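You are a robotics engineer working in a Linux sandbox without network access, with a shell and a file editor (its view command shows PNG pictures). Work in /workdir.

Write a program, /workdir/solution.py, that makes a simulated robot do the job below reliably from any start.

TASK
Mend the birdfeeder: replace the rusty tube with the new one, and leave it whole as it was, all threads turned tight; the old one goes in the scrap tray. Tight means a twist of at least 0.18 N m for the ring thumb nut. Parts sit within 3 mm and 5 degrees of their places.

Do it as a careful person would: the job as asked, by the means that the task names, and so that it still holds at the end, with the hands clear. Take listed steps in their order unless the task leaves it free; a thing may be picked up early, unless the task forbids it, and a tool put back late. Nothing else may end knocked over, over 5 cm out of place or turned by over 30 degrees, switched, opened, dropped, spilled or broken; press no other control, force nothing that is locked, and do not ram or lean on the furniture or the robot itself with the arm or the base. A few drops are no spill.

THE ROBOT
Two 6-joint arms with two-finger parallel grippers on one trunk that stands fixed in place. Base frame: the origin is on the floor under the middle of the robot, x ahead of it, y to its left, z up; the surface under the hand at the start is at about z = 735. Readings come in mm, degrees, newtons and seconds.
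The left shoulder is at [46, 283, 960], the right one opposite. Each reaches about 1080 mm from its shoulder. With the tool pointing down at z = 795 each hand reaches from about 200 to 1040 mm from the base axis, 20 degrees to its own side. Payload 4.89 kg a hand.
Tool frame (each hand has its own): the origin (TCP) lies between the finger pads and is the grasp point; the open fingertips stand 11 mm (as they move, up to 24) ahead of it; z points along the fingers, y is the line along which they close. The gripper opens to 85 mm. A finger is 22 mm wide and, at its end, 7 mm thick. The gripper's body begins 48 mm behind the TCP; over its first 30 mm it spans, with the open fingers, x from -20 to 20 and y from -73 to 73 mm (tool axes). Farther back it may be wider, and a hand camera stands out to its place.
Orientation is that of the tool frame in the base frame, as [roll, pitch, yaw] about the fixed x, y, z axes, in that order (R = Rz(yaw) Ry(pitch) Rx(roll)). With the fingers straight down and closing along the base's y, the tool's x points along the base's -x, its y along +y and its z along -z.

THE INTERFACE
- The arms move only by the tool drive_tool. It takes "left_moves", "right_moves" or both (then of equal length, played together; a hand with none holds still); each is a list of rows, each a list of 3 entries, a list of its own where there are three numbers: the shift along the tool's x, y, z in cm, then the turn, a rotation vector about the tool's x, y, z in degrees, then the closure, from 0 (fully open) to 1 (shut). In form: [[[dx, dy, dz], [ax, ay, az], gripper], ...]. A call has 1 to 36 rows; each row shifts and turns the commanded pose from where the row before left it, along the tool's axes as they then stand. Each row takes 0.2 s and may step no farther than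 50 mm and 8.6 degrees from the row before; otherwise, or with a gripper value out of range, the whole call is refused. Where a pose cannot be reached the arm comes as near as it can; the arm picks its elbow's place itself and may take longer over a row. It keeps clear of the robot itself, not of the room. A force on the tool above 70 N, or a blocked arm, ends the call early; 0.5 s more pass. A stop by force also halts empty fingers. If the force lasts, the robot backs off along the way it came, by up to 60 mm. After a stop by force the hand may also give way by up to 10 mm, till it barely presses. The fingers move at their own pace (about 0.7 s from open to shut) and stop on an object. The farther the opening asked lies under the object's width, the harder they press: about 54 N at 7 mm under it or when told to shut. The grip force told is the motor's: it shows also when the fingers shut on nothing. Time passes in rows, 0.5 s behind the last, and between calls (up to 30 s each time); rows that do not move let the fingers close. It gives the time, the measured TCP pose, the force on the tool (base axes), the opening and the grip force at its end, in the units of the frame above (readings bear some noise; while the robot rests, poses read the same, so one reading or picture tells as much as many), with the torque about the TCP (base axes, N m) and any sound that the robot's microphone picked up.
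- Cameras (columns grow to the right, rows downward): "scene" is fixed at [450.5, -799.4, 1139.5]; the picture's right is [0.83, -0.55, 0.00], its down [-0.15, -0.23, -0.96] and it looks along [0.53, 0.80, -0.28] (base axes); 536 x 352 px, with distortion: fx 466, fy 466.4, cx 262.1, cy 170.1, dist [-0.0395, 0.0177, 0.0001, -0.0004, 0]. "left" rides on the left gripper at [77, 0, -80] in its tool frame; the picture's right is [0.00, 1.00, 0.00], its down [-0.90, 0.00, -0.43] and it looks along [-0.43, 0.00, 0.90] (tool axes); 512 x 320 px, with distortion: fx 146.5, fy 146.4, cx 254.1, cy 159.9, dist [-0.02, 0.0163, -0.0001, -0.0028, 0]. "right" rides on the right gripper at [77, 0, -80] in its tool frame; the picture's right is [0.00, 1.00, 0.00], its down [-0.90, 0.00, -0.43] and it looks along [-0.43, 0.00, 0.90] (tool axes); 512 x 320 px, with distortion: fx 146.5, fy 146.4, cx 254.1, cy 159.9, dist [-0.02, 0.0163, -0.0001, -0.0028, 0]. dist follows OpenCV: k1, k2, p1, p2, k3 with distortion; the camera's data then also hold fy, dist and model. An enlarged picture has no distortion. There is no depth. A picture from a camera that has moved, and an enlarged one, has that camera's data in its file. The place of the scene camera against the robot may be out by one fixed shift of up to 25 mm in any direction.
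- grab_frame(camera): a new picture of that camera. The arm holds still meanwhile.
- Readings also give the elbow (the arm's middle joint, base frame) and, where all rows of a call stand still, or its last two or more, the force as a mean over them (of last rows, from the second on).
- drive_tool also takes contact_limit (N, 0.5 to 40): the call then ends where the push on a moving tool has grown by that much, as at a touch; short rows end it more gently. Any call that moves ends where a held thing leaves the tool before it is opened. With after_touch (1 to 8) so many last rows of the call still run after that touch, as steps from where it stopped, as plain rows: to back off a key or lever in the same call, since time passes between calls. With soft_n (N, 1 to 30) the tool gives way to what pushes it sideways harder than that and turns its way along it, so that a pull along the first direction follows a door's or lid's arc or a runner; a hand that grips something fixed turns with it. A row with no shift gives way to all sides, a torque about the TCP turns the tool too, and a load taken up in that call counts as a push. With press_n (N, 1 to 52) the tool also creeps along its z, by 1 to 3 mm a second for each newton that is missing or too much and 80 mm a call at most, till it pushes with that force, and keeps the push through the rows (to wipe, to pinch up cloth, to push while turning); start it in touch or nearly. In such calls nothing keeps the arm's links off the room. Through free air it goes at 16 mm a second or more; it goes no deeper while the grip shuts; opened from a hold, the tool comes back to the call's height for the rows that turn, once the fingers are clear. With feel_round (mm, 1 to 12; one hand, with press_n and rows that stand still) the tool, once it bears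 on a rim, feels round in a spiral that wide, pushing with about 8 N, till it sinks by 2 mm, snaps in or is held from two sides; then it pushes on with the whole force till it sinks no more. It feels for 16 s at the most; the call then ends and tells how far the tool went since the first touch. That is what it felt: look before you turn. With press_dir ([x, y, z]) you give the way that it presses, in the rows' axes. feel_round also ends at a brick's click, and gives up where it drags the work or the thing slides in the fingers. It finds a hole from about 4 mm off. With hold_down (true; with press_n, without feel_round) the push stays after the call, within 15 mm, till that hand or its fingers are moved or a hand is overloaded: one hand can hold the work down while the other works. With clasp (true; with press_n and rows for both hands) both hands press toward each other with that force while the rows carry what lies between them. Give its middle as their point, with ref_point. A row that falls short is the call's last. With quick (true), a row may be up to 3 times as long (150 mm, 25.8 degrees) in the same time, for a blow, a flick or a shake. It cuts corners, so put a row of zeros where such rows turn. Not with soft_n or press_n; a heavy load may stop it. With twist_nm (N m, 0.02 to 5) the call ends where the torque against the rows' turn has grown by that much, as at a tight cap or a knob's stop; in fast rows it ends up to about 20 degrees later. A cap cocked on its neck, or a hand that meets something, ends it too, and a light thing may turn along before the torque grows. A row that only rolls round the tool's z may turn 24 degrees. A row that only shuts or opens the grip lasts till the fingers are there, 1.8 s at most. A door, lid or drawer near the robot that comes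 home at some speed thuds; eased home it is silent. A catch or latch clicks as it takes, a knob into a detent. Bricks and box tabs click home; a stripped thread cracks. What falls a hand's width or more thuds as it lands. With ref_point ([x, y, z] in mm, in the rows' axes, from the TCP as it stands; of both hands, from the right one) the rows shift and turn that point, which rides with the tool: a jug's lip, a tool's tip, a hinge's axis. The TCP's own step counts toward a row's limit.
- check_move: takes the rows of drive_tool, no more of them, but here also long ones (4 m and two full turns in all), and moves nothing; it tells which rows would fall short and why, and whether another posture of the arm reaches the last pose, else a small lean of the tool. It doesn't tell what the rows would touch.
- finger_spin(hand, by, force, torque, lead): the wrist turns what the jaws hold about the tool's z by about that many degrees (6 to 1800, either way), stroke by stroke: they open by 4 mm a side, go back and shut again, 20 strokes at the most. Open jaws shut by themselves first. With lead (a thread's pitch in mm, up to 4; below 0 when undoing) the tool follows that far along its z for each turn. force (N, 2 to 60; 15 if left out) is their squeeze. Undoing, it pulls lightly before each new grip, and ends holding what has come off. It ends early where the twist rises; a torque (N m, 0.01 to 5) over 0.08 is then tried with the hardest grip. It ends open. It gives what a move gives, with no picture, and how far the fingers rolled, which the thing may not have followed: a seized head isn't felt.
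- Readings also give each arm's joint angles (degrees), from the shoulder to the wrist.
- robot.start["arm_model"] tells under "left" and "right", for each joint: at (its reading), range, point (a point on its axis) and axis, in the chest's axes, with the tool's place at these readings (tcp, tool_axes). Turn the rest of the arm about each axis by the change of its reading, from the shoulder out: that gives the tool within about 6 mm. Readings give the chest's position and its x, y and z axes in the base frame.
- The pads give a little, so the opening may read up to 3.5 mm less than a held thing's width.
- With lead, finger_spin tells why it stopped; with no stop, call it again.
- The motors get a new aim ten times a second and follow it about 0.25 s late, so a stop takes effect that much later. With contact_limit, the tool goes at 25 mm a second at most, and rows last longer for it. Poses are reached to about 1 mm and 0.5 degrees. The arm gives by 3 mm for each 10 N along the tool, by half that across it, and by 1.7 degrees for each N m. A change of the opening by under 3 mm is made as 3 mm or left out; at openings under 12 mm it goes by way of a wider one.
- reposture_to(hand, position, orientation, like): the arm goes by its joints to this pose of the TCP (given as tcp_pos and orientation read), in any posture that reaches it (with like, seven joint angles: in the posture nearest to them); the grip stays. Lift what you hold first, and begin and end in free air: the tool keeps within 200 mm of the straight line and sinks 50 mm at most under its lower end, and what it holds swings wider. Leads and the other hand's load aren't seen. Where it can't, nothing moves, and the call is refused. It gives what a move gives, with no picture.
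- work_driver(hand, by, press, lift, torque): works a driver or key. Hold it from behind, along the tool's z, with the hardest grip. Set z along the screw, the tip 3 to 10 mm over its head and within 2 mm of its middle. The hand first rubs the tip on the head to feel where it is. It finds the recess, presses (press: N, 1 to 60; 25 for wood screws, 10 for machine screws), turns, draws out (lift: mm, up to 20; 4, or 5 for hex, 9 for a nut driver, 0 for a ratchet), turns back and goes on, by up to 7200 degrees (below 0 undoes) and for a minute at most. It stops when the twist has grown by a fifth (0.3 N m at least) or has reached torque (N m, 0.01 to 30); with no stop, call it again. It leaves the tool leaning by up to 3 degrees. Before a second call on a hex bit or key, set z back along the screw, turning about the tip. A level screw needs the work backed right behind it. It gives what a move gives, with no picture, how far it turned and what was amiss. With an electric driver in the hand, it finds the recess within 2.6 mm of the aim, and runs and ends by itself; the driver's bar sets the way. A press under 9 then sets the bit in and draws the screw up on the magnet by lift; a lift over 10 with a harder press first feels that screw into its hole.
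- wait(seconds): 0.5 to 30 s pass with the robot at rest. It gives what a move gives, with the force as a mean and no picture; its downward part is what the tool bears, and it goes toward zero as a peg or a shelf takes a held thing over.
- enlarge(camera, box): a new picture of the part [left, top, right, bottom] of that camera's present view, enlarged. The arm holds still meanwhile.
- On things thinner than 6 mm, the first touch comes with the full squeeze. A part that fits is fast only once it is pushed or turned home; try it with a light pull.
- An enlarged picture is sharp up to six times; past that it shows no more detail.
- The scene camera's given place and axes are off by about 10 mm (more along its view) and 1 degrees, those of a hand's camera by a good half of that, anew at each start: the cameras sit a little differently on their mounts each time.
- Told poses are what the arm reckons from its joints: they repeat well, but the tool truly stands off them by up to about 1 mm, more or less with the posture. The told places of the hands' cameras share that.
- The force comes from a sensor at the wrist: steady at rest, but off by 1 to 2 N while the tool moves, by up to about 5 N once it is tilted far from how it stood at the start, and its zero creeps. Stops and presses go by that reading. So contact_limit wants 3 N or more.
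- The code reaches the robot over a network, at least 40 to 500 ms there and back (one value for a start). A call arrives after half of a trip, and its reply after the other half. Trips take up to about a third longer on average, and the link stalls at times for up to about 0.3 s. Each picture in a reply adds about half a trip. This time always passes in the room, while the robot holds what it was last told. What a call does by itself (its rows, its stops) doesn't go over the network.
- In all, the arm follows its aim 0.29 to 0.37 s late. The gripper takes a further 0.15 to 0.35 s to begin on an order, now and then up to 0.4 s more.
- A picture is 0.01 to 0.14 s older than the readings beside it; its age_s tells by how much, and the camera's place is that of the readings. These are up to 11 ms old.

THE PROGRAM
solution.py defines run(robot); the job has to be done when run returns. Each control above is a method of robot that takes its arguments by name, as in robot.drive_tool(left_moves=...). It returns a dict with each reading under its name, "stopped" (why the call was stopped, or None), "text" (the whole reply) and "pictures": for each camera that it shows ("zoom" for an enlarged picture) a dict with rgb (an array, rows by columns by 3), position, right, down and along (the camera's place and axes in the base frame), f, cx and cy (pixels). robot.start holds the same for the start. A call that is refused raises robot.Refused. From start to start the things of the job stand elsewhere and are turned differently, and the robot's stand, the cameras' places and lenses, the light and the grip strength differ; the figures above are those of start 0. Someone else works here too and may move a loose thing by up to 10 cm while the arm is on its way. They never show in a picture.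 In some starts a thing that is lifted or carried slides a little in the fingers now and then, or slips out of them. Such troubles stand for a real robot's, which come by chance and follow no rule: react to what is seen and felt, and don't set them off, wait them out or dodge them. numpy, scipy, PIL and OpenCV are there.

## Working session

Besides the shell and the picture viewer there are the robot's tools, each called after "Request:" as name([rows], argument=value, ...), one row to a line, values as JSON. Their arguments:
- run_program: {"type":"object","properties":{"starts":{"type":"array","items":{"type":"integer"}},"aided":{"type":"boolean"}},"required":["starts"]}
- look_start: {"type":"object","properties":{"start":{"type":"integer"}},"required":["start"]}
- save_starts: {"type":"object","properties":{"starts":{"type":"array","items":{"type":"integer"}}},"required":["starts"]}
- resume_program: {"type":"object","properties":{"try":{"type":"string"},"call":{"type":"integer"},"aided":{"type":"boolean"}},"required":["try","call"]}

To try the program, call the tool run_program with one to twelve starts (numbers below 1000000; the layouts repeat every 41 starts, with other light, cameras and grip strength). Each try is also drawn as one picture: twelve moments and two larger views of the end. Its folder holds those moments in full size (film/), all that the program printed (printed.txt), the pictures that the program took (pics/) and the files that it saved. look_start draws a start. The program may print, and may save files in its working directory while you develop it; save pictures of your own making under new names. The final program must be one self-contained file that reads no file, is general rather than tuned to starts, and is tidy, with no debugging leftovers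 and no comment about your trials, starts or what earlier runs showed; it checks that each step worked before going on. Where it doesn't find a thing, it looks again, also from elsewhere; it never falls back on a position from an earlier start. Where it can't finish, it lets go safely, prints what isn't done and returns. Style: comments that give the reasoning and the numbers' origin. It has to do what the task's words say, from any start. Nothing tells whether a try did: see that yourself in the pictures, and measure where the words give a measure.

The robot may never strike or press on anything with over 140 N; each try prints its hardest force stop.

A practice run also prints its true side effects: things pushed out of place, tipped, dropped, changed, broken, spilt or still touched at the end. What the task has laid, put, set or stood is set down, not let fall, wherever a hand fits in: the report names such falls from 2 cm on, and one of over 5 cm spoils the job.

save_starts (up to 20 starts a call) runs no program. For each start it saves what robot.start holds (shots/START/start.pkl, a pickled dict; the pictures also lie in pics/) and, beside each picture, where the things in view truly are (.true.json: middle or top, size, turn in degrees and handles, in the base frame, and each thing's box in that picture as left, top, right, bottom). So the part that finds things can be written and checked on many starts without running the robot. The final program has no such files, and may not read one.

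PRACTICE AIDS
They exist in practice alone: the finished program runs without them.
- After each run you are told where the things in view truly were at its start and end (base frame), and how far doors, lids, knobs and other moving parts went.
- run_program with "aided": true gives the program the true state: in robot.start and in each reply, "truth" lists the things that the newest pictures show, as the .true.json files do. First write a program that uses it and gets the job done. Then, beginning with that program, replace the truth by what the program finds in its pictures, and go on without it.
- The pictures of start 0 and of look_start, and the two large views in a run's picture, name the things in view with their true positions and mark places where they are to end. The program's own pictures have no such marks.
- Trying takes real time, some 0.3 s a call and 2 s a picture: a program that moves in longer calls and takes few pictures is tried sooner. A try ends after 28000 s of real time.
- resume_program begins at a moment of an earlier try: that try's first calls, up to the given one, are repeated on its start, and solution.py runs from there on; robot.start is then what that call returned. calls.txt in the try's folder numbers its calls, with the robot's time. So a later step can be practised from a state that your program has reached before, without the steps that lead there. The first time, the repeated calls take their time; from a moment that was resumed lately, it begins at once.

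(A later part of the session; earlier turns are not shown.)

```bash
cd /workdir; cat src/c_arm.py
```

```text
# --------------------------------------------------------------------------- the arms

OPEN = 85.0
WRIST_LIMIT = 160.0     # the last joint ends at 175 degrees


def roomy(width):
    """An opening that leaves 11 mm on each side of a part, and the nut's ring room to turn."""
    return min(OPEN, max(width + 22, 40))


@dataclass
class Load:
    thing: Thing
    pose: Pose      # in tool axes
    width: float


class Arm:
    """One arm with its hand and camera. drive_tool moves relative to the commanded pose, which
    it does not tell, so the arm keeps its own account of it (aim)."""

    def __init__(self, robot, side):
        self.robot, self.side, self.reply = robot, side, robot.start
        self.outer = 1 if side == "left" else -1
        self.base = np.array([60, 420 * self.outer, 960.0])  # where joints 1 and 2 meet
        self.home = self.facing(np.array([420, 300 * self.outer, 1120.0]), -Z)
        self.room = 450.0   # how far out the forearm may swing: for now, as far as at home
        self.aim, self.opening, self.load = self.pose, OPEN, None
        self.lens = robot.start["pictures"][side]
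        self.camera = self.pose.inverse() @ camera_pose(self.lens)
        self.mount, self.tint = np.zeros(6), None

    def reading(self, name):
        return self.reply[f"{self.side}_{name}"]

    @property
    def pose(self):
        axes = Rotation.from_euler("xyz", self.reading("orientation"), degrees=True)
        return Pose(self.reading("tcp_pos"), axes.as_matrix())

    @property
    def carried(self):
        return self.pose @ self.load.pose

    # Link sizes are those of the arm model: upper arm and forearm 817 together, then links of
    # 133.5 (sideways) and 100 to the wrist, which lies 242 behind the TCP.

    def plane(self, point, z):
        """Outward and sideways direction of the arm's plane for a TCP and tool direction."""
        out = (point - 242 * z - self.base)[:2]
        heading = math.atan2(out[1], out[0]) + self.outer * math.asin(min(1, 133.5 / norm(out)))
        outward = np.array([math.cos(heading), math.sin(heading), 0])
        return outward, np.cross(Z, outward)

    def facing(self, point, z, roll=0.0):
        """The tool pose along z with the last joint turned by roll, clockwise, from its middle."""
        x = unit(np.cross(self.plane(point, z)[1], z))
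        return Pose(point, np.column_stack([x, np.cross(z, x), z]) @ turn(roll * Z))

    def roll_of(self, tool):
        x = self.facing(tool.p, tool.z).R.T @ tool.R[:, 0]
        return math.degrees(math.atan2(x[1], x[0]))

    def forearm_end(self, tool):
        return tool.p - 242 * tool.z + 100 * self.facing(tool.p, tool.z).R[:, 0]

    def reach(self, tool):
        """How much farther the arm could stretch at this pose."""
        end = self.forearm_end(tool) - self.base
        return 817 - math.hypot(end @ self.plane(tool.p, tool.z)[0], end[2])

    def cramped(self, tool):
        """Whether the forearm would swing out farther than there is known to be room."""
        forearm = self.forearm_end(tool) + 133.5 * self.outer * self.plane(tool.p, tool.z)[1]
        return forearm[1] * self.outer > self.room

    def within_reach(self, tool):
        """The pose, leant outward about the fingertips if the arm is too short for it."""
        for _ in range(40):
            if self.reach(tool) >= 2:
                return tool
            tool = tool.turned(turn(-self.plane(tool.p, tool.z)[1]), tool(24 * Z))
        raise Setback("a place is out of reach")

    def lowest(self, tool):
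        """Height of the lowest point of hand and load."""
        points = hand_corners(self.load.width if self.load else self.opening, self.opening)
        points = points.reshape(-1, 3)
        if self.load:
            points = np.concatenate([points, self.load.pose(self.load.thing.points)])
        return tool(points)[:, 2].min()

    def path(self, target, step=35.0):
        """Poses on a straight line, turning so that the last joint never meets its end."""
        start = self.aim
        swing = turn_of(aligning(start.z, target.z))
        first, last = self.roll_of(start), self.roll_of(target)
        count = math.ceil(max(norm(target.p - start.p) / step,
                              math.hypot(norm(swing), last - first) / 7, 1))
        return [self.facing(start.p + share * (target.p - start.p), turn(share * swing) @ start.z,
                            first + share * (last - first))
                for share in np.arange(1, count + 1) / count]

    def follow(self, poses, **options):
        """Drive through the poses. Returns why the move was stopped, if it was."""
        rows, last = [], self.aim
        for pose in poses:
            step = last.inverse() @ pose
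            spin = turn_of(step.R)
            only_rolls = norm(step.p[:2]) + norm(spin[:2]) < 1e-6
            # A row may hold 50 mm and 8.6 degrees, or 24 degrees of pure roll.
            count = math.ceil(max(norm(step.p) / 48, norm(spin) / (23.9 if only_rolls else 8.5), 1))
            rows += [(turn(-spin * i / count) @ step.p / count, spin / count) for i in range(count)]
            last = pose
        closure = 1.0 if self.load else float(1 - self.opening / OPEN)
        rows = [[np.round(shift / 10, 5).tolist(), np.round(spin, 4).tolist(), closure]
                for shift, spin in rows]
        for i in range(0, len(rows), 36):
            self.reply = self.robot.drive_tool(**{f"{self.side}_moves": rows[i:i + 36]}, **options)
            if self.reply["stopped"]:
                break
        stopped = self.reply["stopped"]
        self.aim = self.pose if stopped or "press_n" in options else last
        if self.load and (self.reading("gripper_force") < 8
                          or abs(self.reading("width") - self.load.width) > 3.5):
            name = self.load.thing.name
            self.release()
            raise Setback(f"the {name} slipped from the fingers")
        return stopped

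    def glide(self, poses):
        """Follow poses through free air, and correct the account of the aim by where the tool
        comes to rest: poses are reached to 1 mm and 0.5 degrees, more is the account's error."""
        if self.follow([self.within_reach(pose) for pose in poses]):
            raise Setback(f"the {self.side} arm was stopped: {self.reply['stopped']}")
        shift, spin = self.pose.p - self.aim.p, turn_of(self.pose.R @ self.aim.R.T)
        gain = 1.0 if norm(shift) > 1.6 or norm(spin) > 0.6 else 0.35
        self.aim = Pose(self.aim.p + gain * shift, turn(gain * spin) @ self.aim.R)

    def move(self, target, step=35.0):
        self.glide(self.path(target, step))

    def settle(self, target):
        """Move, and once or twice again if the tool stands off by more than it need."""
        target = self.within_reach(target)
        for _ in range(3):
            self.move(target, 15)
            if norm(self.pose.p - target.p) < 0.9 and angle(self.pose.z, target.z) < 0.4:
                break

    def probe(self, poses, limit=4.0):
        """Follow poses till a touch; the force reading is good to 2 N in motion."""
        return self.follow([self.within_reach(pose) for pose in poses], contact_limit=limit)

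    def open(self, opening):
        self.load, self.opening = None, opening
        self.follow([self.aim])

    def release(self):
        self.open(roomy(self.load.width))

    def close(self, width):
        """Shut the fingers. Returns whether they stopped on something of about that width."""
        self.opening = 0.0
        self.follow([self.aim])
        self.opening = self.reading("width")
        return abs(self.opening - width) < 3.5 and self.reading("gripper_force") > 15

    def look(self, point, radius):
        """An enlarged picture of what lies within a radius of a point."""
        eye = self.pose @ self.camera @ Pose(self.mount[:3], turn(self.mount[3:]))
        x, y, depth = eye.inverse()(point)
        scale = self.lens["f"] / max(depth, 30)
        size = np.array(self.lens["rgb"].shape[1::-1])
        half = size / 2 * np.clip(2 * radius * scale / size[1], 1 / 6, 1)  # sharp up to 6 times
        middle = np.clip((self.lens["cx"] + x * scale, self.lens["cy"] + y * scale),
                         half, size - half)
        box = [int(edge) for edge in np.rint([*(middle - half), *(middle + half)])]
        picture = self.robot.enlarge(camera=self.side, box=box)["pictures"]["zoom"]
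        self.tint = self.tint or table_tint(picture["rgb"])
        return View(picture, self.tint, self.mount, self.pose, self.reading("width"))

    def awkwardness(self, tool, shut, opening, obstacles, roll=0.0):
        """How poor a pose is to work in (0 is ideal); infinite if it is out of reach or the hand
        would touch the table or one of the obstacle points."""
        if angle(tool.z, -Z) > 57 or self.cramped(tool):
            return math.inf
        spare, wrist = self.reach(tool), self.roll_of(tool)
        body = tool(hand_corners(shut, opening)[[3, 4, 5, 9, 10, 11]])[..., 2].min()
        forearm = self.forearm_end(tool)[2] - 70  # the housing there, with some air
        if spare < 3 or abs(wrist) > WRIST_LIMIT or min(body - 8, forearm - 15) < TABLE:
            return math.inf
        points = tool.inverse()(obstacles)
        points[:, 1] = abs(points[:, 1])
        gap = min(np.linalg.norm(points - np.clip(points, low, high), axis=1).min()
                  for low, high in hand_boxes(shut, opening))
        if gap < 1:
            return math.inf
        outward, sideways = self.plane(tool.p, tool.z)
        return (abs(wrist - roll) / 100 + max(0, 1 - spare / 25) + max(0, 12 - gap) / 6
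                + abs(tool.z @ sideways) + 3 * max(0, -tool.z @ outward))
```

```bash
cd /workdir; sed -n 1,400p src/d_job.py
```

```text
# --------------------------------------------------------------------------- the job

DOWN = np.diag([-1.0, 1.0, -1.0])   # the tool's axes when it points down a part's axis
# Middles of overlapping pictures that cover the table, those in front of the robot first.
SWEEP = [on_table(p) for p in ((520, 200), (780, 200), (780, -200), (520, -200), (780, 0),
                               (780, 420), (520, 420), (1000, 200), (1000, -200), (650, -420))]
HIGH = 310.0    # at this height the fingers clear the tallest thing, the 265 mm leaflet
SURE = 0.65     # share of an outline on edges that makes a fit sure; wrong shapes get under half
TIGHT = 0.28    # the twist of 0.18 that is asked for, and half as much again to be sure


@dataclass
class Grasp:
    arm: Arm
    part: Pose      # where the part is (a reversible one perhaps counted from its other end)
    tool: Pose
    width: float
    opening: float
    final: bool     # whether the part can go to its goal in this grip


def grips(thing, pose):
    """Ways to take a thing, as (cost, part pose, tool pose, width, fit for the rod)."""
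    ends = [pose]
    if thing.reversible:
        ends.append(pose.turned(turn(180 * pose.R[:, 0]), pose(thing.middle)))
    floor = pose(thing.points)[:, 2].min()
    for end in ends:
        up = end.R.T @ Z
        level = math.degrees(math.atan2(up[1], up[0])) + np.arange(0, 360, 15)
        ways = [(abs(lean - thing.leans[0]) / 20, lean, yaw, thing.grip, thing.width, True)
                for lean in thing.leans for yaw in ((0, 180) if thing is NUT else level)]
        if thing.side_grip:
            # To set the part down upright the tool may lean 35 degrees with the camera under
            # it or 55 with the camera over it; up to 20 more are left for the part to settle.
            leans = (-145, 125, 135) if end.tilt > 125 else (-75, -65, -55, -40, 0, 20, 35, 45, 55)
            ways += [(max(0, lean - 35, -lean - 55) / 10, lean, yaw, thing.side_grip,
                      2 * thing.radius, False) for lean in leans for yaw in level]
        for cost, lean, yaw, height, width, fit_for_rod in ways:
            axes = end.R @ turn(yaw * Z) @ turn(-lean * Y) @ DOWN
            if abs(axes[2, 1]) > 0.4 or axes[2, 2] > -0.5:
                continue
            bite = thing.bite if fit_for_rod else max(thing.bite, 8)
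            tool = Pose(end(height * Z) - (fingertip(width) - bite) * axes[:, 2], axes)
            tips = tool(hand_corners(width, width + 10)[[0, 6]])[..., 2].min()
            lift = max(0, floor + 1.8 - tips)  # keep the fingertips off what the part lies on
            if lift < 7:
                yield (cost + 3 * abs(axes[2, 1]) + lift / 10, end, tool.shifted(lift * Z), width,
                       fit_for_rod)


class Job:
    def __init__(self, robot):
        self.arms = [Arm(robot, "left"), Arm(robot, "right")]
        self.busy = None                        # the arm that is out over the table
        self.where = {}                         # poses of the things that are not in a hand
        self.stacked = [OLD_TUBE, *WHOLE[1:]]   # what sits on the rod, from the bottom up
        self.tight = False                      # whether the nut has been tightened anew
        self.free = np.zeros(GRID.shape[:2], bool)  # cells seen to be bare table
        self.balked = []                        # tool poses at which the fingers met something

    # ---- what is where

    def obstacles(self, but=None):
        return np.concatenate([pose(DISH_SURFACE if thing is DISH else thing.points[::2])
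                               for thing, pose in self.where.items() if thing is not but]
                              + [self.arms[0].base[None]])

    def alike(self, thing):
        """Pieces of the other known things that have much the same colour."""
        colours = {"gold": ("gold", "rust"), "rust": ("orange",)}.get(thing.colour, (thing.colour,))
        known = dict(self.where)
        known.update({arm.load.thing: arm.carried for arm in self.arms if arm.load})
        return [piece for other, pose in known.items()
                if other is not thing and other.colour in colours for piece in other.at(pose)]

    def seat_of(self, thing):
        return Pose(self.where[DISH].p + Z * thing.seat)

    def off_rod(self, pose):
        return norm((pose.p - self.where[DISH].p)[:2])

    def strays(self):
        """Parts that lie loose in the dish or on its rim."""
        return [thing for thing in (OLD_TUBE, *WHOLE)
                if thing in self.where and thing not in self.stacked
                and self.off_rod(self.where[thing].shifted(self.where[thing].R @ thing.middle))
                < DISH.radius]

    # ---- getting about

    def use(self, arm):
        if self.busy not in (None, arm):
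            self.retire()
        self.busy = arm

    def retire(self):
        if self.busy:
            self.travel(self.busy, self.busy.home)
        self.busy = None

    def aloft(self, arm, tool):
        """The pose, raised till hand and load are 11 mm over the rod, or over the nut on it."""
        top = NUT.seat + NUT.height if NUT in self.stacked else ROD_TOP
        return tool.shifted(Z * max(0, TABLE + top + 11 - arm.lowest(tool)))

    def rise(self, arm):
        above = self.aloft(arm, arm.aim)
        if above.p[2] - arm.aim.p[2] > 2:
            arm.move(above, 15 if arm.load else 35)

    def travel(self, arm, target):
        """Go straight up, then across at a safe height to the target or a place over it."""
        self.use(arm)
        self.rise(arm)
        target = arm.within_reach(self.aloft(arm, target))
        arm.glide([self.aloft(arm, pose) for pose in arm.path(target)])

    def arm_for(self, point):
        return max(self.arms, key=lambda arm: arm.reach(arm.facing(point + 200 * Z, -Z))
                   + 60 * (arm is self.busy))

    def hover(self, arm, point, height, lean=0, side=0, roll=0):
        """Point the tool at a place from a height over it, leaning outward more if reach asks
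        it. Returns whether there is such a pose."""
        outward, sideways = arm.plane(point, -Z)
        for lean in range(lean, 56, 3):
            z = turn(side * outward) @ turn(-lean * sideways) @ -Z
            tool = arm.facing(point + height * z / z[2], z, roll)
            if arm.reach(tool) > 15 and not arm.cramped(tool):
                self.travel(arm, tool)
                return True
        return False

    # ---- finding things

    def survey(self):
        """Map the bare table, and find the feeder and the tray."""
        for arm in self.arms:
            arm.move(arm.home)
            self.map_table(arm.look(on_table(arm.home.p), math.inf))
        found = {}
        for count, place in enumerate(SWEEP):
            if count >= 4 and len(found) == 2:
                break
            view = self.scan(place)
            for thing in (FEEDER, TRAY) if view else ():
                for point in sightings(view, thing, [], False):
                    pose, match = fit([view], shifted_guesses(thing, Pose(point), 20), [])
                    # The cameras are not calibrated yet, so half a match will do.
                    if match > found.get(thing, (None, SURE / 2))[1]:
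                        found[thing] = pose, match
        if len(found) < 2:
            raise Trouble("the feeder or the scrap tray is nowhere to be seen")
        self.where[TRAY] = found[TRAY][0]
        self.set_dish(found[FEEDER][0])

    def map_table(self, view):
        """Note the bare table in a view. A wall may stand where it ends, so the forearms (40 mm
        in radius) stay 60 mm inside its width."""
        self.free |= sample(view.masks["table"], view.project(GRID)) > 0.5
        width = GRID[0, self.free.sum(0) * CELL > 80, 1]
        for arm in self.arms:
            arm.room = np.max(width * arm.outer - 60, initial=arm.room)

    def scan(self, place):
        """A wide picture of a place, taken from over everything on the table."""
        arm = self.arm_for(place)
        if not self.hover(arm, place, HIGH):
            return None
        view = arm.look(place, 200)
        self.map_table(view)
        return view

    def set_dish(self, pose):
        shift = pose.p - self.where.get(DISH, pose).p
        self.where[DISH] = pose
        for thing in self.stacked:
            self.where[thing] = (self.where[thing].shifted(shift) if thing in self.where
                                 else self.seat_of(thing))

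    def calibrate(self, arm):
        """Find how the camera really sits on the hand (it may be out by several mm), from the
        rims of dish and roof seen with the wrist rolled and leant in different ways."""
        views, outlines = [], []
        for lean, roll in ((38, 0), (22, 85), (10, 150), (10, -150), (22, -85), (22, 0)):
            middle = self.where[DISH].p + 60 * Z
            if self.hover(arm, middle, 185, lean, roll=roll):
                view = arm.look(middle, 125)
                guess = Guess(FEEDER, self.where[DISH], (9, 9, 9, 0, 0, 0))
                _, x = fit_area([view], [guess], [])
                views.append(view)
                outlines.append(Outline(view, FEEDER.at(guess(x)), view.masks["green"],
                                        view.masks["table"], 6))
        spread = np.array([5, 5, 8, 0.6, 0.6, 0.6, 20, 20])  # of the mount, as stated; of the dish

        def feeder(x):
            for view in views:
                view.remount(x[:6])
            return self.where[DISH].shifted([*x[6:], 0])

        def misfit(x):
            pieces = FEEDER.at(feeder(x))
            return np.concatenate([outline.misfit(pieces) for outline in outlines] + [x / spread])

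        x = np.zeros(8)
        for loss in ("soft_l1", "cauchy", "cauchy"):
            x = least_squares(misfit, x, loss=loss, x_scale=spread).x
            pieces = FEEDER.at(feeder(x))
            outlines = [Outline(view, pieces, view.masks["green"], view.masks["table"], 4)
                        for view in views]
        # A good fit has some 90 edge points a picture, a fifth of a pixel off.
        if (abs(misfit(x)) < 1).sum() < 300:
            return False
        arm.mount = x[:6]
        self.set_dish(feeder(x))
        return True

    def see_dish(self, arm):
        """Measure where the dish, and so the rod, stands now; it is not fixed to the table."""
        for radius, spread in ((110, 4), (200, 40)):
            view = arm.look(self.where[DISH].p + 60 * Z, radius)
            pose, match = fit([view], shifted_guesses(DISH, self.where[DISH], spread),
                              self.alike(DISH))
            if match > SURE / 2:  # the roof may hide half of the rim
                self.set_dish(pose)
                return view
        raise Setback("the dish is not seen where it stood")

    def see(self, arm, thing, spread):
        """Measure a loose thing anew near its last place. Returns whether it is there."""
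        pose = self.where[thing]
        view = arm.look(pose(thing.middle), 1.2 * thing.size + 2 * spread)
        pose, match = fit([view], shifted_guesses(thing, pose, spread), self.alike(thing))
        if match > self.needed(thing, pose):
            self.where[thing] = pose
            return True
        return False

    def needed(self, thing, pose):
        """The match to ask of a fit: less where dish or tray hide the thing or have its colour."""
        crowded = any(norm((pose.p - self.where[other].p)[:2]) < other.radius + thing.size
                      for other in (DISH, TRAY) if other is not thing)
        return SURE * (0.5 if crowded and thing not in self.stacked else 0.8 if thing.mesh else 1)

    def find(self, thing, near):
        """Search the table for a thing, beginning near a place."""
        self.forget(thing)
        rod = self.where[DISH].p
        # The hand stops a third of a second after a slip, by then up to 80 mm farther on.
        if norm((near - rod)[:2]) < 100 and self.examine(thing, rod, on_rod=True):
            return
        flanks = [rod + (60, 170, 0), rod + (60, -170, 0)]  # these show what the feeder hides
        ground = DISH.at(self.where[DISH]) + TRAY.at(self.where[TRAY])
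        for place in [on_table(near)] + sorted(SWEEP + flanks, key=lambda p: norm(p - near)):
            view = self.scan(place)
            if view and any(self.examine(thing, point) for point in
                            sightings(view, thing, self.alike(thing), view.cover(ground) > 0)):
                return
        raise Trouble(f"the {thing.name} is nowhere to be seen")

    def examine(self, thing, point, on_rod=False):
        """Look at a place from four sides and work out how the thing lies there, if it does."""
        arm, views, alike = self.arm_for(point), [], self.alike(thing)
        in_dish = self.off_rod(Pose(point)) < DISH.radius
        floor = on_table(point, thing.seat if on_rod else DISH_FLOOR * in_dish)
        middle = floor + thing.middle
        for lean, side in ((5, 0), (18, 25), (32, 0), (18, -25)):
            if self.hover(arm, middle, TABLE + HIGH - middle[2], lean, side):
                views.append(arm.look(middle, 1.3 * thing.size + 35))
        if not views:
            return False
        pose, match = fit(views, shifted_guesses(thing, Pose(floor), 10), alike)
        seated = on_rod and match > 1.2 * self.needed(thing, pose) and self.off_rod(pose) < 3
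        # Unless it clearly stands upright, it may lie flat, and failing that, lean on something.
        if match < 0.85 and not on_rod:
            pose, match = better((pose, match), fit(views, fallen_guesses(thing, floor), alike))
        if match < 0.85 and not seated:
            guess = Guess(thing, pose, (6, 6, 20 if on_rod else 6, 15, 15, 25 * (thing is NUT)),
                          pose.R)
            pose, match = better((pose, match), fit(views, [guess], alike))
        if match < self.needed(thing, pose):
            return False
        self.where[thing] = pose
        if seated:
            self.stacked.append(thing)
        return True

    def see_load(self, arm):
        """Measure how the part sits in the fingers: it can slide along and turn in the pads."""
        load, tool = arm.load, arm.pose
        thing, alike = load.thing, self.alike(arm.load.thing)
        view = arm.look(arm.carried(thing.middle), 1.2 * thing.size + 10)
        slid = fit([view], [Guess(thing, arm.carried, (4, 0.7, 4, 0, 0, 0), tool.R)], alike)
        turned = fit([view], [Guess(thing, arm.carried, (5, 0.7, 5, 0, 10, 0), tool.R)], alike)
        # A turn that moves the outline by less than 1.5 mm cannot be told from none.
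        shows = math.radians(angle(slid[0].z, turned[0].z)) * thing.size > 1.5
        pose, match = better(slid, turned) if shows else slid
        if match > SURE / 2:
            load.pose = tool.inverse() @ pose

    # ---- taking

    def plan_grasp(self, thing, goal):
        """The handiest grasp of either arm, if there is any; best one that serves for the goal."""
        obstacles, best, least = self.obstacles(but=thing), None, math.inf
        ways = sorted(grips(thing, self.where[thing]), key=lambda way: way[0] + 5 * (not way[4]))
        for arm in self.arms:
            spare = self.reach_for(arm, thing, goal)
            for cost, part, tool, width, fit_for_rod in ways:
                final = fit_for_rod and spare > 0
                cost += 5 * (not final) + np.clip(1 - spare / 60, 0, 1)
                cost += 0.3 * (arm is not self.busy) + 2 * sum(
                    norm(tool.p - other.p) < 20 and abs(tool.R[:, 1] @ other.R[:, 1]) > 0.9
                    for other in self.balked)
                for extra, opening in ((0, roomy(width)), (0.7, width + 10)):  # for tight places
                    if cost + extra < least:
                        total = cost + extra + arm.awkwardness(tool, width, opening, obstacles)
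                        if total < least:
                            best, least = Grasp(arm, part, tool, width, opening, final), total
        return best

    @staticmethod
    def reach_for(arm, thing, point):
        """Reach to spare with the part held over the rod's height at a point."""
        z = turn(-thing.leans[0] * arm.plane(point, -Z)[1]) @ -Z
        return arm.reach(arm.facing(on_table(point, ROD_TOP + thing.grip) - 16 * z, z))

    def take(self, thing, grasp):
        """Grip a thing and lift it. It is measured from on high, from just over it and from
        between the fingers, since it may be moved meanwhile. Returns whether it is held."""
        arm, hold = grasp.arm, grasp.part.inverse() @ grasp.tool
        self.where[thing] = grasp.part
        behind = grasp.tool.inverse()(grasp.part(thing.points))[:, 2].min()
        back = Pose(Z * (behind - fingertip(grasp.opening) - 10))  # fingertips 10 mm short of it
        arm.opening = grasp.opening

        def unmoved(spread, slack):
            before = self.where[thing]
            if thing in self.stacked:
                self.see_dish(arm)
            if (thing is NUT or thing not in self.stacked) and not self.see(arm, thing, spread):
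                raise Setback(f"the {thing.name} is not where it was")
            now = self.where[thing]
            return norm(now.p - before.p) < slack and norm(turn_of(now.R @ before.R.T)) < 3 * slack

        self.travel(arm, grasp.tool @ back)
        if not unmoved(15, 8):
            return False
        arm.move(self.where[thing] @ hold @ back)
        if not unmoved(6, 4):
            return False
        arm.settle(self.where[thing] @ hold @ back)
        if arm.probe(arm.path(self.where[thing] @ hold, 5), 6):
            self.balked.append(self.where[thing] @ hold)
            raise Setback(f"the fingers met something on their way to the {thing.name}")
        if thing not in self.stacked and not unmoved(4, 2.5):
            self.withdraw(arm)
            return False
        if not arm.close(grasp.width):
            arm.open(grasp.opening)
            self.balked.append(arm.pose)
            raise Setback(f"the fingers missed the {thing.name}")
        # Closing centres the part between the pads and lays it flat against them.
        held = arm.pose.inverse() @ self.where[thing]
        held = held.turned(aligning(held.z, unit(held.z * (1, 0, 1))), held(thing.grip * Z))
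        self.pick(arm, thing, Pose(held.p * (1, 0, 1), held.R))
        if thing is NUT and self.on_rod(arm):
            self.unscrew(arm)
        self.rise(arm)
        return True

    def pick(self, arm, thing, held):
        arm.load = Load(thing, held, arm.opening)
        self.forget(thing)

    def forget(self, thing):
        self.where.pop(thing, None)
        if thing in self.stacked:
            self.stacked.remove(thing)

    def on_rod(self, arm):
        """Whether the rod is in the load."""
        return self.off_rod(arm.carried) < 6 and arm.carried.p[2] < TABLE + ROD_TOP + 1

    def withdraw(self, arm):
        """Draw the open fingers back off whatever is between them."""
        if self.aloft(arm, arm.aim).p[2] > arm.aim.p[2]:
            arm.move(arm.aim @ Pose(-45 * Z), 20)

    # ---- setting down

    def plan_release(self, arm, point, tilts=(0,), roll=0.0):
        """The best tool pose that has the load stand on a point, or lean by one of the tilts."""
        load, obstacles = arm.load, self.obstacles()
        choices = []
        for yaw in range(0, 360, 10):
            upright = Pose(point, turn(yaw * Z)) @ load.pose.inverse()
```

```bash
cd /workdir; sed -n 400,760p src/d_job.py
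```

```text
            upright = Pose(point, turn(yaw * Z)) @ load.pose.inverse()
            for tilt in tilts:
                righting = turn_of(aligning(upright.z, -Z))
                tool = upright.turned(turn(tilt * righting / max(norm(righting), 1e-6)), point)
                tool = tool.shifted(Z * (point[2] - arm.lowest(tool)))
                cost = arm.awkwardness(tool, load.width, roomy(load.width), obstacles, roll)
                choices.append((cost + tilt / 10, tool))
        cost, tool = min(choices, key=lambda choice: choice[0])
        return tool if cost < math.inf else None

    def free_spots(self, thing, arms):
        """Places of bare table with room for a thing and the fingers, the handiest first."""
        free = ~grown(~grown(self.free, 3), 3)
        room = cv2.distanceTransform(free.astype(np.uint8), cv2.DIST_L2, 5) * CELL
        for other, pose in self.where.items():
            away = np.linalg.norm((GRID - pose.p)[..., :2], axis=-1)
            room = np.minimum(room, away - other.radius)
        dish = self.where[DISH].p
        # Near the feeder and on the robot's side of it, with 55 mm to spare where that can be.
        cost = (np.linalg.norm(GRID - dish + 60 * X, axis=-1)
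                + 10 * np.maximum(0, thing.size + 55 - room))
        cost[room < thing.size + 15] = np.inf
        for index in np.argsort(cost[::3, ::3], axis=None)[:400]:
            cell = np.unravel_index(index, cost[::3, ::3].shape)
            spot = GRID[::3, ::3][cell]
            tools = [(arm, arm.facing(spot + 200 * Z, -Z)) for arm in arms]
            if cost[::3, ::3][cell] < np.inf and all(arm.reach(tool) > 40 and not arm.cramped(tool)
                                                     for arm, tool in tools):
                yield spot

    def park(self, arm, for_both=False):
        """Stand the load on free table."""
        thing = arm.load.thing
        for _ in range(4):
            spot = next(self.free_spots(thing, self.arms if for_both else [arm]), None)
            if spot is None:
                break
            if self.set_down(arm, spot):
                return
            self.free &= np.linalg.norm(GRID - spot, axis=-1) > thing.size + 20
        raise Trouble(f"there is no free place for the {thing.name}")

    def set_down(self, arm, point):
        """Lower the load onto a point till it is felt to stand, let go and look at it. Returns
        False, still holding it, if something is in the way."""
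        thing = arm.load.thing

        def plan():
            # A part that is upside down in the hand is first set on its edge.
            inverted = angle(arm.load.pose.z, -Z) > 110
            return self.plan_release(arm, point, (90,) if inverted else (0, 10, 20))

        tool = plan()
        if tool is None:
            return False
        self.travel(arm, tool)
        arm.move(tool.shifted(80 * Z))  # over the tallest loose thing, a tube
        self.see_load(arm)
        tool = plan()
        if tool is None:
            return False
        arm.move(tool.shifted(80 * Z))
        heights = [*np.arange(75, 9, -5.0), *np.arange(8, -12, -2.0)]
        touched = arm.probe([tool.shifted(height * Z) for height in heights])
        if touched and arm.pose.p[2] - tool.p[2] > 7:
            self.see_load(arm)  # the part may only have slid down in the fingers
            if arm.lowest(arm.pose) - point[2] > 7:
                return False
        pose = arm.carried
        if pose.tilt < 45:
            pose = Pose([*pose.p[:2], point[2]], aligning(pose.z, Z) @ pose.R)
        self.where[thing] = pose
        arm.release()
        self.withdraw(arm)
        if not self.see(arm, thing, 6):
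            raise Setback(f"the {thing.name} does not stand where it was set down")
        return True

    def scrap(self, arm):
        """Stand the old tube in the middle of the tray."""
        tool = self.plan_release(arm, self.where[TRAY].p + TRAY_FLOOR * Z)
        if tool is not None:
            self.travel(arm, tool)
            if not self.see(arm, TRAY, 10) and not self.see(arm, TRAY, 50):
                raise Trouble("the scrap tray is no longer where it stood")
            self.set_down(arm, self.where[TRAY].p + TRAY_FLOOR * Z)

    def scrapped(self):
        if OLD_TUBE not in self.where:
            return False
        x, y, z = self.where[TRAY].inverse()(self.where[OLD_TUBE](OLD_TUBE.middle))
        return abs(x) < 40 and abs(y) < 65 and z < 48

    # ---- building up

    def over_rod(self, arm, height):
        """The tool pose, nearest to the present one, that has the load upright on the rod's
        axis with its foot at a height."""
        part = arm.aim @ arm.load.pose
        part = Pose(self.where[DISH].p + height * Z, aligning(part.z, Z) @ part.R)
        return part @ arm.load.pose.inverse()

    def centre(self, arm, height):
        """Bring the load onto the rod's axis. Load and dish are measured by the same camera
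        from the same pose, so the arm's own errors drop out."""
        for _ in range(3):
            self.see_dish(arm)
            self.see_load(arm)
            target = self.over_rod(arm, height)
            far = norm(target.p - arm.pose.p) > 5 or angle(target.z, arm.pose.z) > 3
            arm.settle(target)
            if not far:
                break

    def lower(self, arm, start, end, slow):
        """Feel down the rod, slowly near the given heights. Returns the foot's height."""
        heights = [start]
        while heights[-1] > end:
            near = any(abs(heights[-1] - height) < 8 for height in slow)
            heights.append(heights[-1] - (1.5 if near else 5))
        arm.probe([self.over_rod(arm, height) for height in heights[1:]])
        return arm.carried.p[2] - TABLE

    def put_on(self, arm):
        """Slide the load down the rod to its seat and let go; keep it if it will not go on."""
        thing, start = arm.load.thing, ROD_TOP + 11
        # The nut meets the thread at the rod's tip, with the wrist wound back for its first turn.
        seat, roll = (NUT.seat + THREAD, -100) if thing is NUT else (thing.seat, 0)
        tool = self.plan_release(arm, self.where[DISH].p + start * Z, roll=roll)
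        for _ in range(3 * (tool is not None)):
            self.travel(arm, tool)
            self.centre(arm, start)
            if thing is not NEW_TUBE:
                height = self.lower(arm, start, seat - 6, (ROD_TOP, seat))
            else:  # the socket leaves 1 mm of play, so measure again just over it
                height = self.lower(arm, start, seat + 20, ())
                if height < seat + 24:
                    self.centre(arm, seat + 16)
                    height = self.lower(arm, seat + 16, seat - 6, (seat + 4,))
            if height > seat + 3:
                arm.follow([arm.aim], press_n=8, feel_round=3.5,
                           press_dir=(arm.pose.R.T @ -Z).tolist())
                height = arm.carried.p[2] - TABLE
            if abs(height - seat) < 3 and (thing is not NUT or self.screw_on(arm)):
                self.seat(arm)
                self.withdraw(arm)
                self.check_seat(arm, thing)
                self.tight = thing is NUT
                return

    def seat(self, arm):
        """Let go of the load on the rod."""
        thing, part = arm.load.thing, arm.carried
        self.stacked.append(thing)
        self.where[thing] = Pose([*self.where[DISH].p[:2], part.p[2]], aligning(part.z, Z) @ part.R)
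        arm.release()

    def check_seat(self, arm, thing):
        """The picture must show the thing on its seat, within the 3 mm that are asked."""
        self.see_dish(arm)
        seat = self.where[thing] = Pose(self.seat_of(thing).p, self.where[thing].R)
        view = arm.look(seat(thing.middle), 1.2 * thing.size + 15)
        guess = Guess(thing, seat, (0.7, 0.7, 4, 0, 0, 10 * (thing is NUT)))
        pose, match = fit([view], [guess], self.alike(thing))
        if match < SURE / 2 or norm(pose.p - seat.p) > 3:
            raise Setback(f"the {thing.name} is not seen on its seat")

    # ---- the thread

    def twist(self, arm, by, rate, **options):
        """Turn the held nut clockwise about its own axis, following the thread's lead."""
        nut, count = arm.aim @ arm.load.pose, math.ceil(abs(by) / rate)
        # Centred in the hand, the turn is a pure roll, which may go three times as fast.
        centred = norm(arm.load.pose.p[:2]) < 1 and angle(arm.aim.z, -Z) < 1
        axis, pivot = (arm.aim.z, arm.aim.p) if centred else (-Z, nut.p)
        return arm.follow([arm.aim.turned(turn(turned * axis), pivot)
                           .shifted(axis * PITCH * turned / 360)
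                           for turned in by * np.arange(1, count + 1) / count], **options)

    def threaded(self, arm):
        """Whether the nut resists a light pull."""
        rest = arm.aim
        held = arm.probe([rest.shifted(height * Z) for height in (1, 2, 3, 4, 5)])
        if held:
            arm.follow([rest])
        return held

    def regrip(self, arm, roll):
        """Let go of the ring, roll the wrist by half a turn or none, and take it again, centred."""
        self.seat(arm)
        nut = Pose(self.where[NUT].p, aligning(-arm.pose.z, Z) @ arm.pose.R @ DOWN)
        self.where[NUT] = nut  # the pads have laid the ring flat, so they tell its heading
        arm.follow([arm.aim @ Pose(0 * Z, turn(share * roll * Z)) for share in (0.5, 1)])
        view = self.see_dish(arm)
        nut, match = fit([view], [Guess(NUT, self.where[NUT], (0, 0, 2, 0, 0, 0))], [])
        if match < SURE / 2:
            raise Setback("the nut is not seen on the rod")
        tool = Pose(nut(Z * (NUT.grip + fingertip(NUT.width) - NUT.bite)),
                    nut.R @ DOWN @ turn(roll * Z))
        arm.settle(tool)
        if not arm.close(NUT.width):
            arm.open(roomy(NUT.width))
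            raise Setback("the fingers missed the nut's ring")
        self.pick(arm, NUT, arm.within_reach(tool).inverse() @ nut)

    def unscrew(self, arm):
        self.tight = False
        self.twist(arm, -12, 4)  # break it loose gently, so that the dish stays put
        for _ in range(16):      # twice the half turns that the thread is long
            self.twist(arm, -WRIST_LIMIT - arm.roll_of(arm.aim), 23)
            if not self.threaded(arm):
                return
            self.regrip(arm, 180)
        raise Trouble("the nut does not come off")

    def screw_on(self, arm):
        """Run the nut down and tighten it. Returns False, with the nut free again, if its thread
        does not take or binds before the nut is down."""
        for stroke in range(16):
            gap = arm.carried.p[2] - TABLE - NUT.seat
            # A twist stop comes late in fast rows, so the last turn is made slowly.
            snug = self.twist(arm, WRIST_LIMIT - arm.roll_of(arm.aim), 6 if gap < 2.5 else 23,
                              twist_nm=0.1)
            if snug and arm.carried.p[2] - TABLE - NUT.seat > 2.5:
                self.unscrew(arm)
                return False
            if stroke == 0 and not self.threaded(arm):
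                return False
            # The second tightening is the check: a tight nut resists within 5 degrees.
            if snug and self.tighten(arm, 30) and self.tighten(arm, 5):
                return True
            if arm.roll_of(arm.aim) > 30:
                self.regrip(arm, -180)
        raise Trouble("the nut does not come tight")

    def tighten(self, arm, most):
        """Turn slowly, by so many degrees at most. Returns whether the twist reached TIGHT. The
        stop goes by how much the twist grows, so it starts from a new grip, where there is none."""
        self.regrip(arm, -180 * (arm.roll_of(arm.aim) > WRIST_LIMIT - most))
        return "torque" in (self.twist(arm, most, 1, twist_nm=TIGHT) or "")

    # ---- the whole

    def prepare(self):
        self.survey()
        # The arm that is better placed for the feeder comes last, and so stays there.
        for arm in sorted(self.arms, key=lambda arm: self.reach_for(arm, NUT, self.where[DISH].p)):
            # A second try starts from where the first has moved the feeder's place to.
            if not (self.calibrate(arm) or self.calibrate(arm)):
                raise Trouble(f"the {arm.side} camera does not show the feeder clearly")
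        self.find(NEW_TUBE, self.where[DISH].p + 200 * Y)

    def next_part(self):
        """The part that goes on the rod next; None if something has to come off first."""
        count = len(self.stacked)
        return WHOLE[count] if count < len(WHOLE) and self.stacked == WHOLE[:count] else None

    def to_do(self):
        """Things to move, the most pressing first; a later one only if no hand gets at those."""
        if self.strays():  # the parts over them may have to come off to get at them
            return self.strays() + self.stacked[-1:]
        if self.stacked == WHOLE and self.tight:
            return [] if self.scrapped() else [OLD_TUBE]
        if self.next_part() is None:
            return self.stacked[-1:]
        return [self.next_part() if self.scrapped() else OLD_TUBE]

    def bring(self, thing, grasp):
        """Move a thing on: to the tray, onto the rod if its turn has come, or to free table."""
        arm = grasp.arm
        due = thing is self.next_part() and self.scrapped() and self.strays() in ([], [thing])
        if self.take(thing, grasp):
            if grasp.final and thing is OLD_TUBE:
                self.scrap(arm)
            elif grasp.final and due:
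                self.put_on(arm)
            if arm.load:  # after a poor grip, where either arm can take it properly
                self.park(arm, for_both=not grasp.final)

    def goal(self, thing):
        if thing is OLD_TUBE:
            return self.where[TRAY].p
        return self.where[DISH if thing is self.next_part() else thing].p

    def work(self):
        """Move one part at a time till all is as asked. Ten moves do it if nothing goes wrong."""
        for _ in range(60):
            things = self.to_do()
            if not things:
                if self.still_scrapped():
                    return
                continue
            plans = ((thing, self.plan_grasp(thing, self.goal(thing))) for thing in things)
            thing, grasp = next((plan for plan in plans if plan[1]), (things[0], None))
            if grasp is None:
                raise Trouble(f"the {thing.name} lies where no hand gets at it")
            try:
                self.bring(thing, grasp)
            except Setback as setback:
                print(f"Trying again: {setback}.")
                self.recover(grasp.arm, thing)
        raise Trouble("too many moves went wrong")

    def still_scrapped(self):
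        """A last look at the old tube."""
        middle = self.where[OLD_TUBE](OLD_TUBE.middle)
        arm = self.arm_for(middle)
        if not (self.hover(arm, middle, HIGH) and self.see(arm, OLD_TUBE, 10)):
            self.find(OLD_TUBE, middle)
        return self.scrapped()

    def let_go(self, arm):
        """Empty the hand without letting anything fall, and draw it back."""
        if arm.load and self.on_rod(arm):
            self.seat(arm)
        elif arm.load:
            with contextlib.suppress(Setback):
                self.park(arm)
        self.withdraw(arm)

    def recover(self, arm, thing):
        """After a setback, find the thing again, and the loose parts that it may have hit."""
        self.let_go(arm)
        near = self.where[thing].p if thing in self.where else arm.pose(40 * Z)
        self.find(thing, near)
        for other in WHOLE:
            if other is not thing and other not in self.stacked:
                middle = self.where[other](other.middle)
                if min(norm((middle - place)[:2]) for place in (near, self.where[thing].p)) < 120:
                    looker = self.arm_for(middle)
                    if not (self.hover(looker, middle, HIGH) and self.see(looker, other, 10)):
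                        self.find(other, middle)

    def undone(self):
        steps = [f"put on the {thing.name}" for count, thing in enumerate(WHOLE, 1)
                 if self.stacked[:count] != WHOLE[:count]]
        steps += ["tighten the nut"] * (not self.tight)
        return ["scrap the rusty tube"] * (not self.scrapped()) + steps


def run(robot):
    job = Job(robot)
    try:
        job.prepare()
        job.work()
        print("Done: the feeder is whole with its new tube, and the rusty one is in the tray.")
    except (Trouble, robot.Refused) as trouble:
        print(f"Stopped: {trouble}. Not done: {', '.join(job.undone())}.")
    try:
        if job.busy:
            job.let_go(job.busy)
        job.retire()
    except (Trouble, robot.Refused) as trouble:
        print(f"The hands could not be cleared: {trouble}.")
```

```bash
cd /workdir; cat dev.py build.sh ed.py rl.py sm.py lg.sh sh.py; ls runs
```

```text
# ======================= DEV HOOKS (not in the final file)
import pickle as _pk, sys as _sys, traceback as _tb
_LOG=open('log.txt','w');_T={};_N=[0]
np.set_printoptions(precision=1,suppress=True,linewidth=200)
def _log(*a): print(*a,file=_LOG,flush=True)
_TN={COLLAR:'brass collar',ROOF:'feeder roof',BEAD:'spacer bead',NUT:'ring thumb nut',OLD_TUBE:'rusty tube',NEW_TUBE:'new tube',DISH:'birdfeeder dish',TRAY:'scrap tray',FEEDER:'birdfeeder dish'}
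def _who():
    f=_sys._getframe(2);n=[]
    while f:
        k=f.f_code.co_name
        if k not in('follow','glide','run','_run','w','<module>','<lambda>','bring','_fit','_follow','_look','drive_tool','unmoved','<genexpr>','work') and f.f_globals is globals(): n.append(k)
        f=f.f_back
    return '<'.join(n[:3])
class _Spy:
    def __init__(s,r): s.r=r;s.start=r.start;s.Refused=r.Refused
    def drive_tool(s,**k):
        rep=s.r.drive_tool(**k);h='left' if 'left_moves' in k else 'right';g=lambda n:rep[h+'_'+n]
        heard=[l for l in rep['text'].split('\n') if 'heard' in l or 'felt' in l or 'since' in l]
        _log(f"{rep['time_s']:6.1f} {h[0]} {_who():28s} n{len(k[h+'_moves'])}",np.array(g('tcp_pos')),np.array(g('orientation')),'F',np.array(g('wrist_force')),'Mz',g('moment')[2],'w',g('width'),g('gripper_force'),'j',g('joint angles')[6],(rep['stopped'] or '')[11:100],*heard)
        return rep
    def enlarge(s,**k):
        rep=s.r.enlarge(**k);s.pic=rep['pictures']['zoom']
        for t in rep.get('truth') or []: _T[t['name']]=t
        return rep
_look0=Arm.look
def _look(self,point,radius):
    v=_look0(self,point,radius);_N[0]+=1;v.n=_N[0]
    _pk.dump(dict(pic=self.robot.pic,tint=self.tint,mount=self.mount,p=self.pose.p,R=self.pose.R,w=self.reading('width'),truth=dict(_T),who=_who(),point=point),open(f'v{v.n:03d}.pkl','wb'))
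    return v
Arm.look=_look
def _wrap(f):
    def _fit(views,guess,*a):
        pose,m=f(views,guess,*a);th=(guess[0] if isinstance(guess,list) else guess).thing;t=_T.get(_TN[th]);e=''
        if t:
            c=pose(th.middle)-t['centre']
            e=f"err {c[:2] if th in(DISH,FEEDER,TRAY) else c} true tilt {t['tilt']} yaw {t['yaw']}"
        _log(f"         FIT v{views[0].n}+{len(views)-1} {_who()} {th.name} {pose.p} tilt {pose.tilt:.1f} yaw {math.degrees(math.atan2(pose.R[1,0],pose.R[0,0])):.0f} match {m:.2f}",e)
        return pose,m
    return _fit
fit=_wrap(fit)
_print=print
def print(*a,**k):
    if k: return _print(*a,**k)
    _log('PRINT',*a);_print(*a)
_run0=run
def run(robot):
    try: _run0(_Spy(robot))
    except Exception: _tb.print_exc(file=_LOG);_tb.print_exc(limit=-3)
cd /workdir; cat src/[a-z]_*.py > sol.py; python -m pyflakes sol.py 2>/dev/null
if [ "$1" = final ]; then cp sol.py solution.py; elif [ -n "$1" ]; then cat sol.py "$@" > solution.py; fi
def sub(f,a,b,n=1):
    s=open(f).read(); assert s.count(a)>=1,(f,a); assert n==0 or s.count(a)==n,(f,a,s.count(a)); open(f,'w').write(s.replace(a,b))
def between(f,a,b,new):
    s=open(f).read(); i=s.index(a); j=s.index(b,i) if b else len(s); open(f,'w').write(s[:i]+new+s[j:])
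A,B,C,D=['/workdir/src/'+n for n in('a_head.py','b_vision.py','c_arm.py','d_job.py')]
import pickle,glob,sys,numpy as np,cv2
from sol import *
from pm import mosaic
np.set_printoptions(precision=1,suppress=True,linewidth=170)
def lv(run,n,mount=None):
    d=pickle.load(open(f'runs/{run}/v{n:03d}.pkl','rb'))
    return View(d['pic'],d['tint'],d['mount'] if mount is None else mount,Pose(d['p'],d['R']),d['w']),d
def draw(v,th,pose,size=None):
    im=v.rgb.astype(np.uint8).copy()
    for P in th.at(pose): cv2.polylines(im,[cv2.convexHull((v.project(P)*16).astype(np.int32))],True,(0,255,255),1,cv2.LINE_AA,4)
    if size: im=cv2.getRectSubPix(im,(size,size),tuple(v.project(pose(th.middle))))
    return im[::-1,::-1]
TN={COLLAR:'brass collar',ROOF:'feeder roof',BEAD:'spacer bead',NUT:'ring thumb nut',OLD_TUBE:'rusty tube',NEW_TUBE:'new tube',DISH:'birdfeeder dish',TRAY:'scrap tray'}
def tpose(d,th):
    t=d['truth'][TN[th]];return Pose([*t['centre'][:2],t['foot_top_z'][0]],turn(Z*(t['yaw']+90*(th is TRAY))))
def looks(pat,who):
    for f in sorted(glob.glob(f'runs/{pat}/log.txt')):
        seen=set()
        for l in open(f):
            m=re.match(r'\s*FIT v(\d+)\+0 (\S+) (.*?) \[',l)
            if m and re.search(who,m[2]+' '+m[3]) and m[1] not in seen:
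                seen.add(m[1]);yield f.split('/')[1],int(m[1])
import re
PAL=dict(table=(120,60,140),green=(0,160,0),gold=(255,200,0),cream=(255,255,255),rust=(130,50,0),orange=(255,90,0),silver=(90,200,255))
def masks(v,th=None,pose=None):
    im=np.zeros(v.rgb.shape,np.uint8)
    for k in ('table','silver','cream','green','orange','rust','gold'): im[v.masks[k]]=PAL[k]
    if th:
        own,back=v.evidence(th,pose.p)
        im[own&~v.masks[th.colour]]//=2;im[own&~v.masks[th.colour]]+=np.array([0,90,0],np.uint8)
        for P in th.at(pose): cv2.polylines(im,[cv2.convexHull((v.project(P)*16).astype(np.int32))],True,(255,0,0),1,cv2.LINE_AA,4)
    return im[::-1,::-1]
import sys,glob,re,numpy as np,collections
M=collections.defaultdict(list)
for d in sorted(glob.glob(f'runs/{sys.argv[1]}_start*'),key=lambda d:int(d.split('start')[1])):
    try: L=open(d+'/log.txt').read().split('\n')
    except FileNotFoundError: print(d,'no log');continue
    F=0;ev=[];t=0;tg=[]
    for l in L:
        m=re.match(r'\s*([\d.]+) ([lr]) (\S+)\s+n\d+ \[(.*?)\] \[(.*?)\] F \[(.*?)\] Mz (\S+) w (\S+) (\S+) j (\S+) ?(.*)',l)
        if m:
            t=float(m[1]);f=np.linalg.norm([float(x) for x in m[6].split()]);F=max(F,f)
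            if f>15: ev.append(f'{t:.0f} F{f:.0f} {m[3]}')
            if m[3].startswith('put_on'): ev.append(f'{t:.0f} FEEL {m[11][:90]}')
            if 'heard' in m[11]: ev.append(f"{t:.0f} {m[11][m[11].index('heard'):][:30]}")
            if 'blocked' in m[11]: ev.append(f'{t:.0f} BLOCKED')
            if m[3].startswith('twist<tighten'): tg.append(m[10]+('' if 'torque' in m[11] else '!'))
        elif l.startswith('PRINT') and 'Done:' not in l: ev.append(f'{t:.0f} '+l[6:].replace('Trying again: ','')[:110])
        elif 'Traceback' in l: ev.append('CRASH')
        m=re.match(r'\s*FIT v\S+ (\w+)\S* (.*?) \[.*match (\S+)( err \[(.*?)\])?',l)
        if m and m[1] not in('examine','survey'):
            e=np.linalg.norm([float(x) for x in m[5].split()][:2]) if m[5] else np.nan
            M[m[1],m[2]].append((float(m[3]),e,d.split('start')[1],t))
    print(d.split('_')[1],f'{t:.0f}s','DONE' if any('Done:' in l for l in L) else 'FAIL',f'Fmax {F:.0f}','tight',*tg,'examines',sum('FIT' in l and 'examine' in l for l in L),'|',' ; '.join(ev))
if len(sys.argv)>2:
    for k,v in sorted(M.items()):
        a=np.array([x[:2] for x in v]);i=a[:,0].argmin();j=np.nan_to_num(a[:,1]).argmax()
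        print(f'{k[0]:10s} {k[1][-6:]:6s} n{len(v):3d} match p5 {np.percentile(a[:,0],5):.2f} min {a[i,0]:.2f} (s{v[i][2]} {v[i][3]:.0f}) err med {np.nanmedian(a[:,1]):.1f} max {a[j,1]:.1f} (s{v[j][2]} {v[j][3]:.0f})')
# usage: lg.sh run from to
awk -v a=$2 -v b=$3 '{ if ($1+0>0) t=$1+0; if (t>=a && t<=b) print }' runs/$1/log.txt | sed -E 's/ +/ /g; s/\(left hand\)|\(right hand\)//; s/the force on the tool changed.*/TOUCH/; s/true tilt/tt/; s/ring thumb nut/nut/; s/spacer bead/bead/; s/brass collar/collar/; s/\[ /[/g' | cut -c1-190
# usage: sh.py cols size run:n[:k] ...  draws the k-th logged FIT of view n (approximate pose: p, tilt ignored) and truth
from rl import *
import re
TH={t.name:t for t in (COLLAR,ROOF,BEAD,NUT,OLD_TUBE,NEW_TUBE,DISH,TRAY)}
ims=[]
for a in sys.argv[3:]:
    run,n=a.split(':')[:2];n=int(n);v,d=lv(run,n)
    im=v.rgb.astype(np.uint8)[::-1,::-1]
    sc=float(sys.argv[2])/im.shape[1]
    ims.append((f"{run.split('start')[1]}:{n} {d['who'][:22]}",cv2.resize(np.ascontiguousarray(im),None,fx=sc,fy=sc,interpolation=cv2.INTER_AREA)))
mosaic(ims,'v/a.png',int(sys.argv[1]),1)
002_start1
004_start3
005_start3
006_start3
007_start3
008_start3
009_start3
010_start3
011_start0
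011_start1
011_start11
011_start17
011_start22
011_start37
012_start10
012_start12
012_start13
012_start14
012_start15
012_start2
012_start4
012_start5
012_start6
012_start7
012_start8
012_start9
013_start0
013_start1
013_start2
014_start2
015_start0
015_start1
015_start10
015_start11
015_start12
015_start17
015_start25
015_start3
015_start31
015_start37
015_start5
015_start8
```

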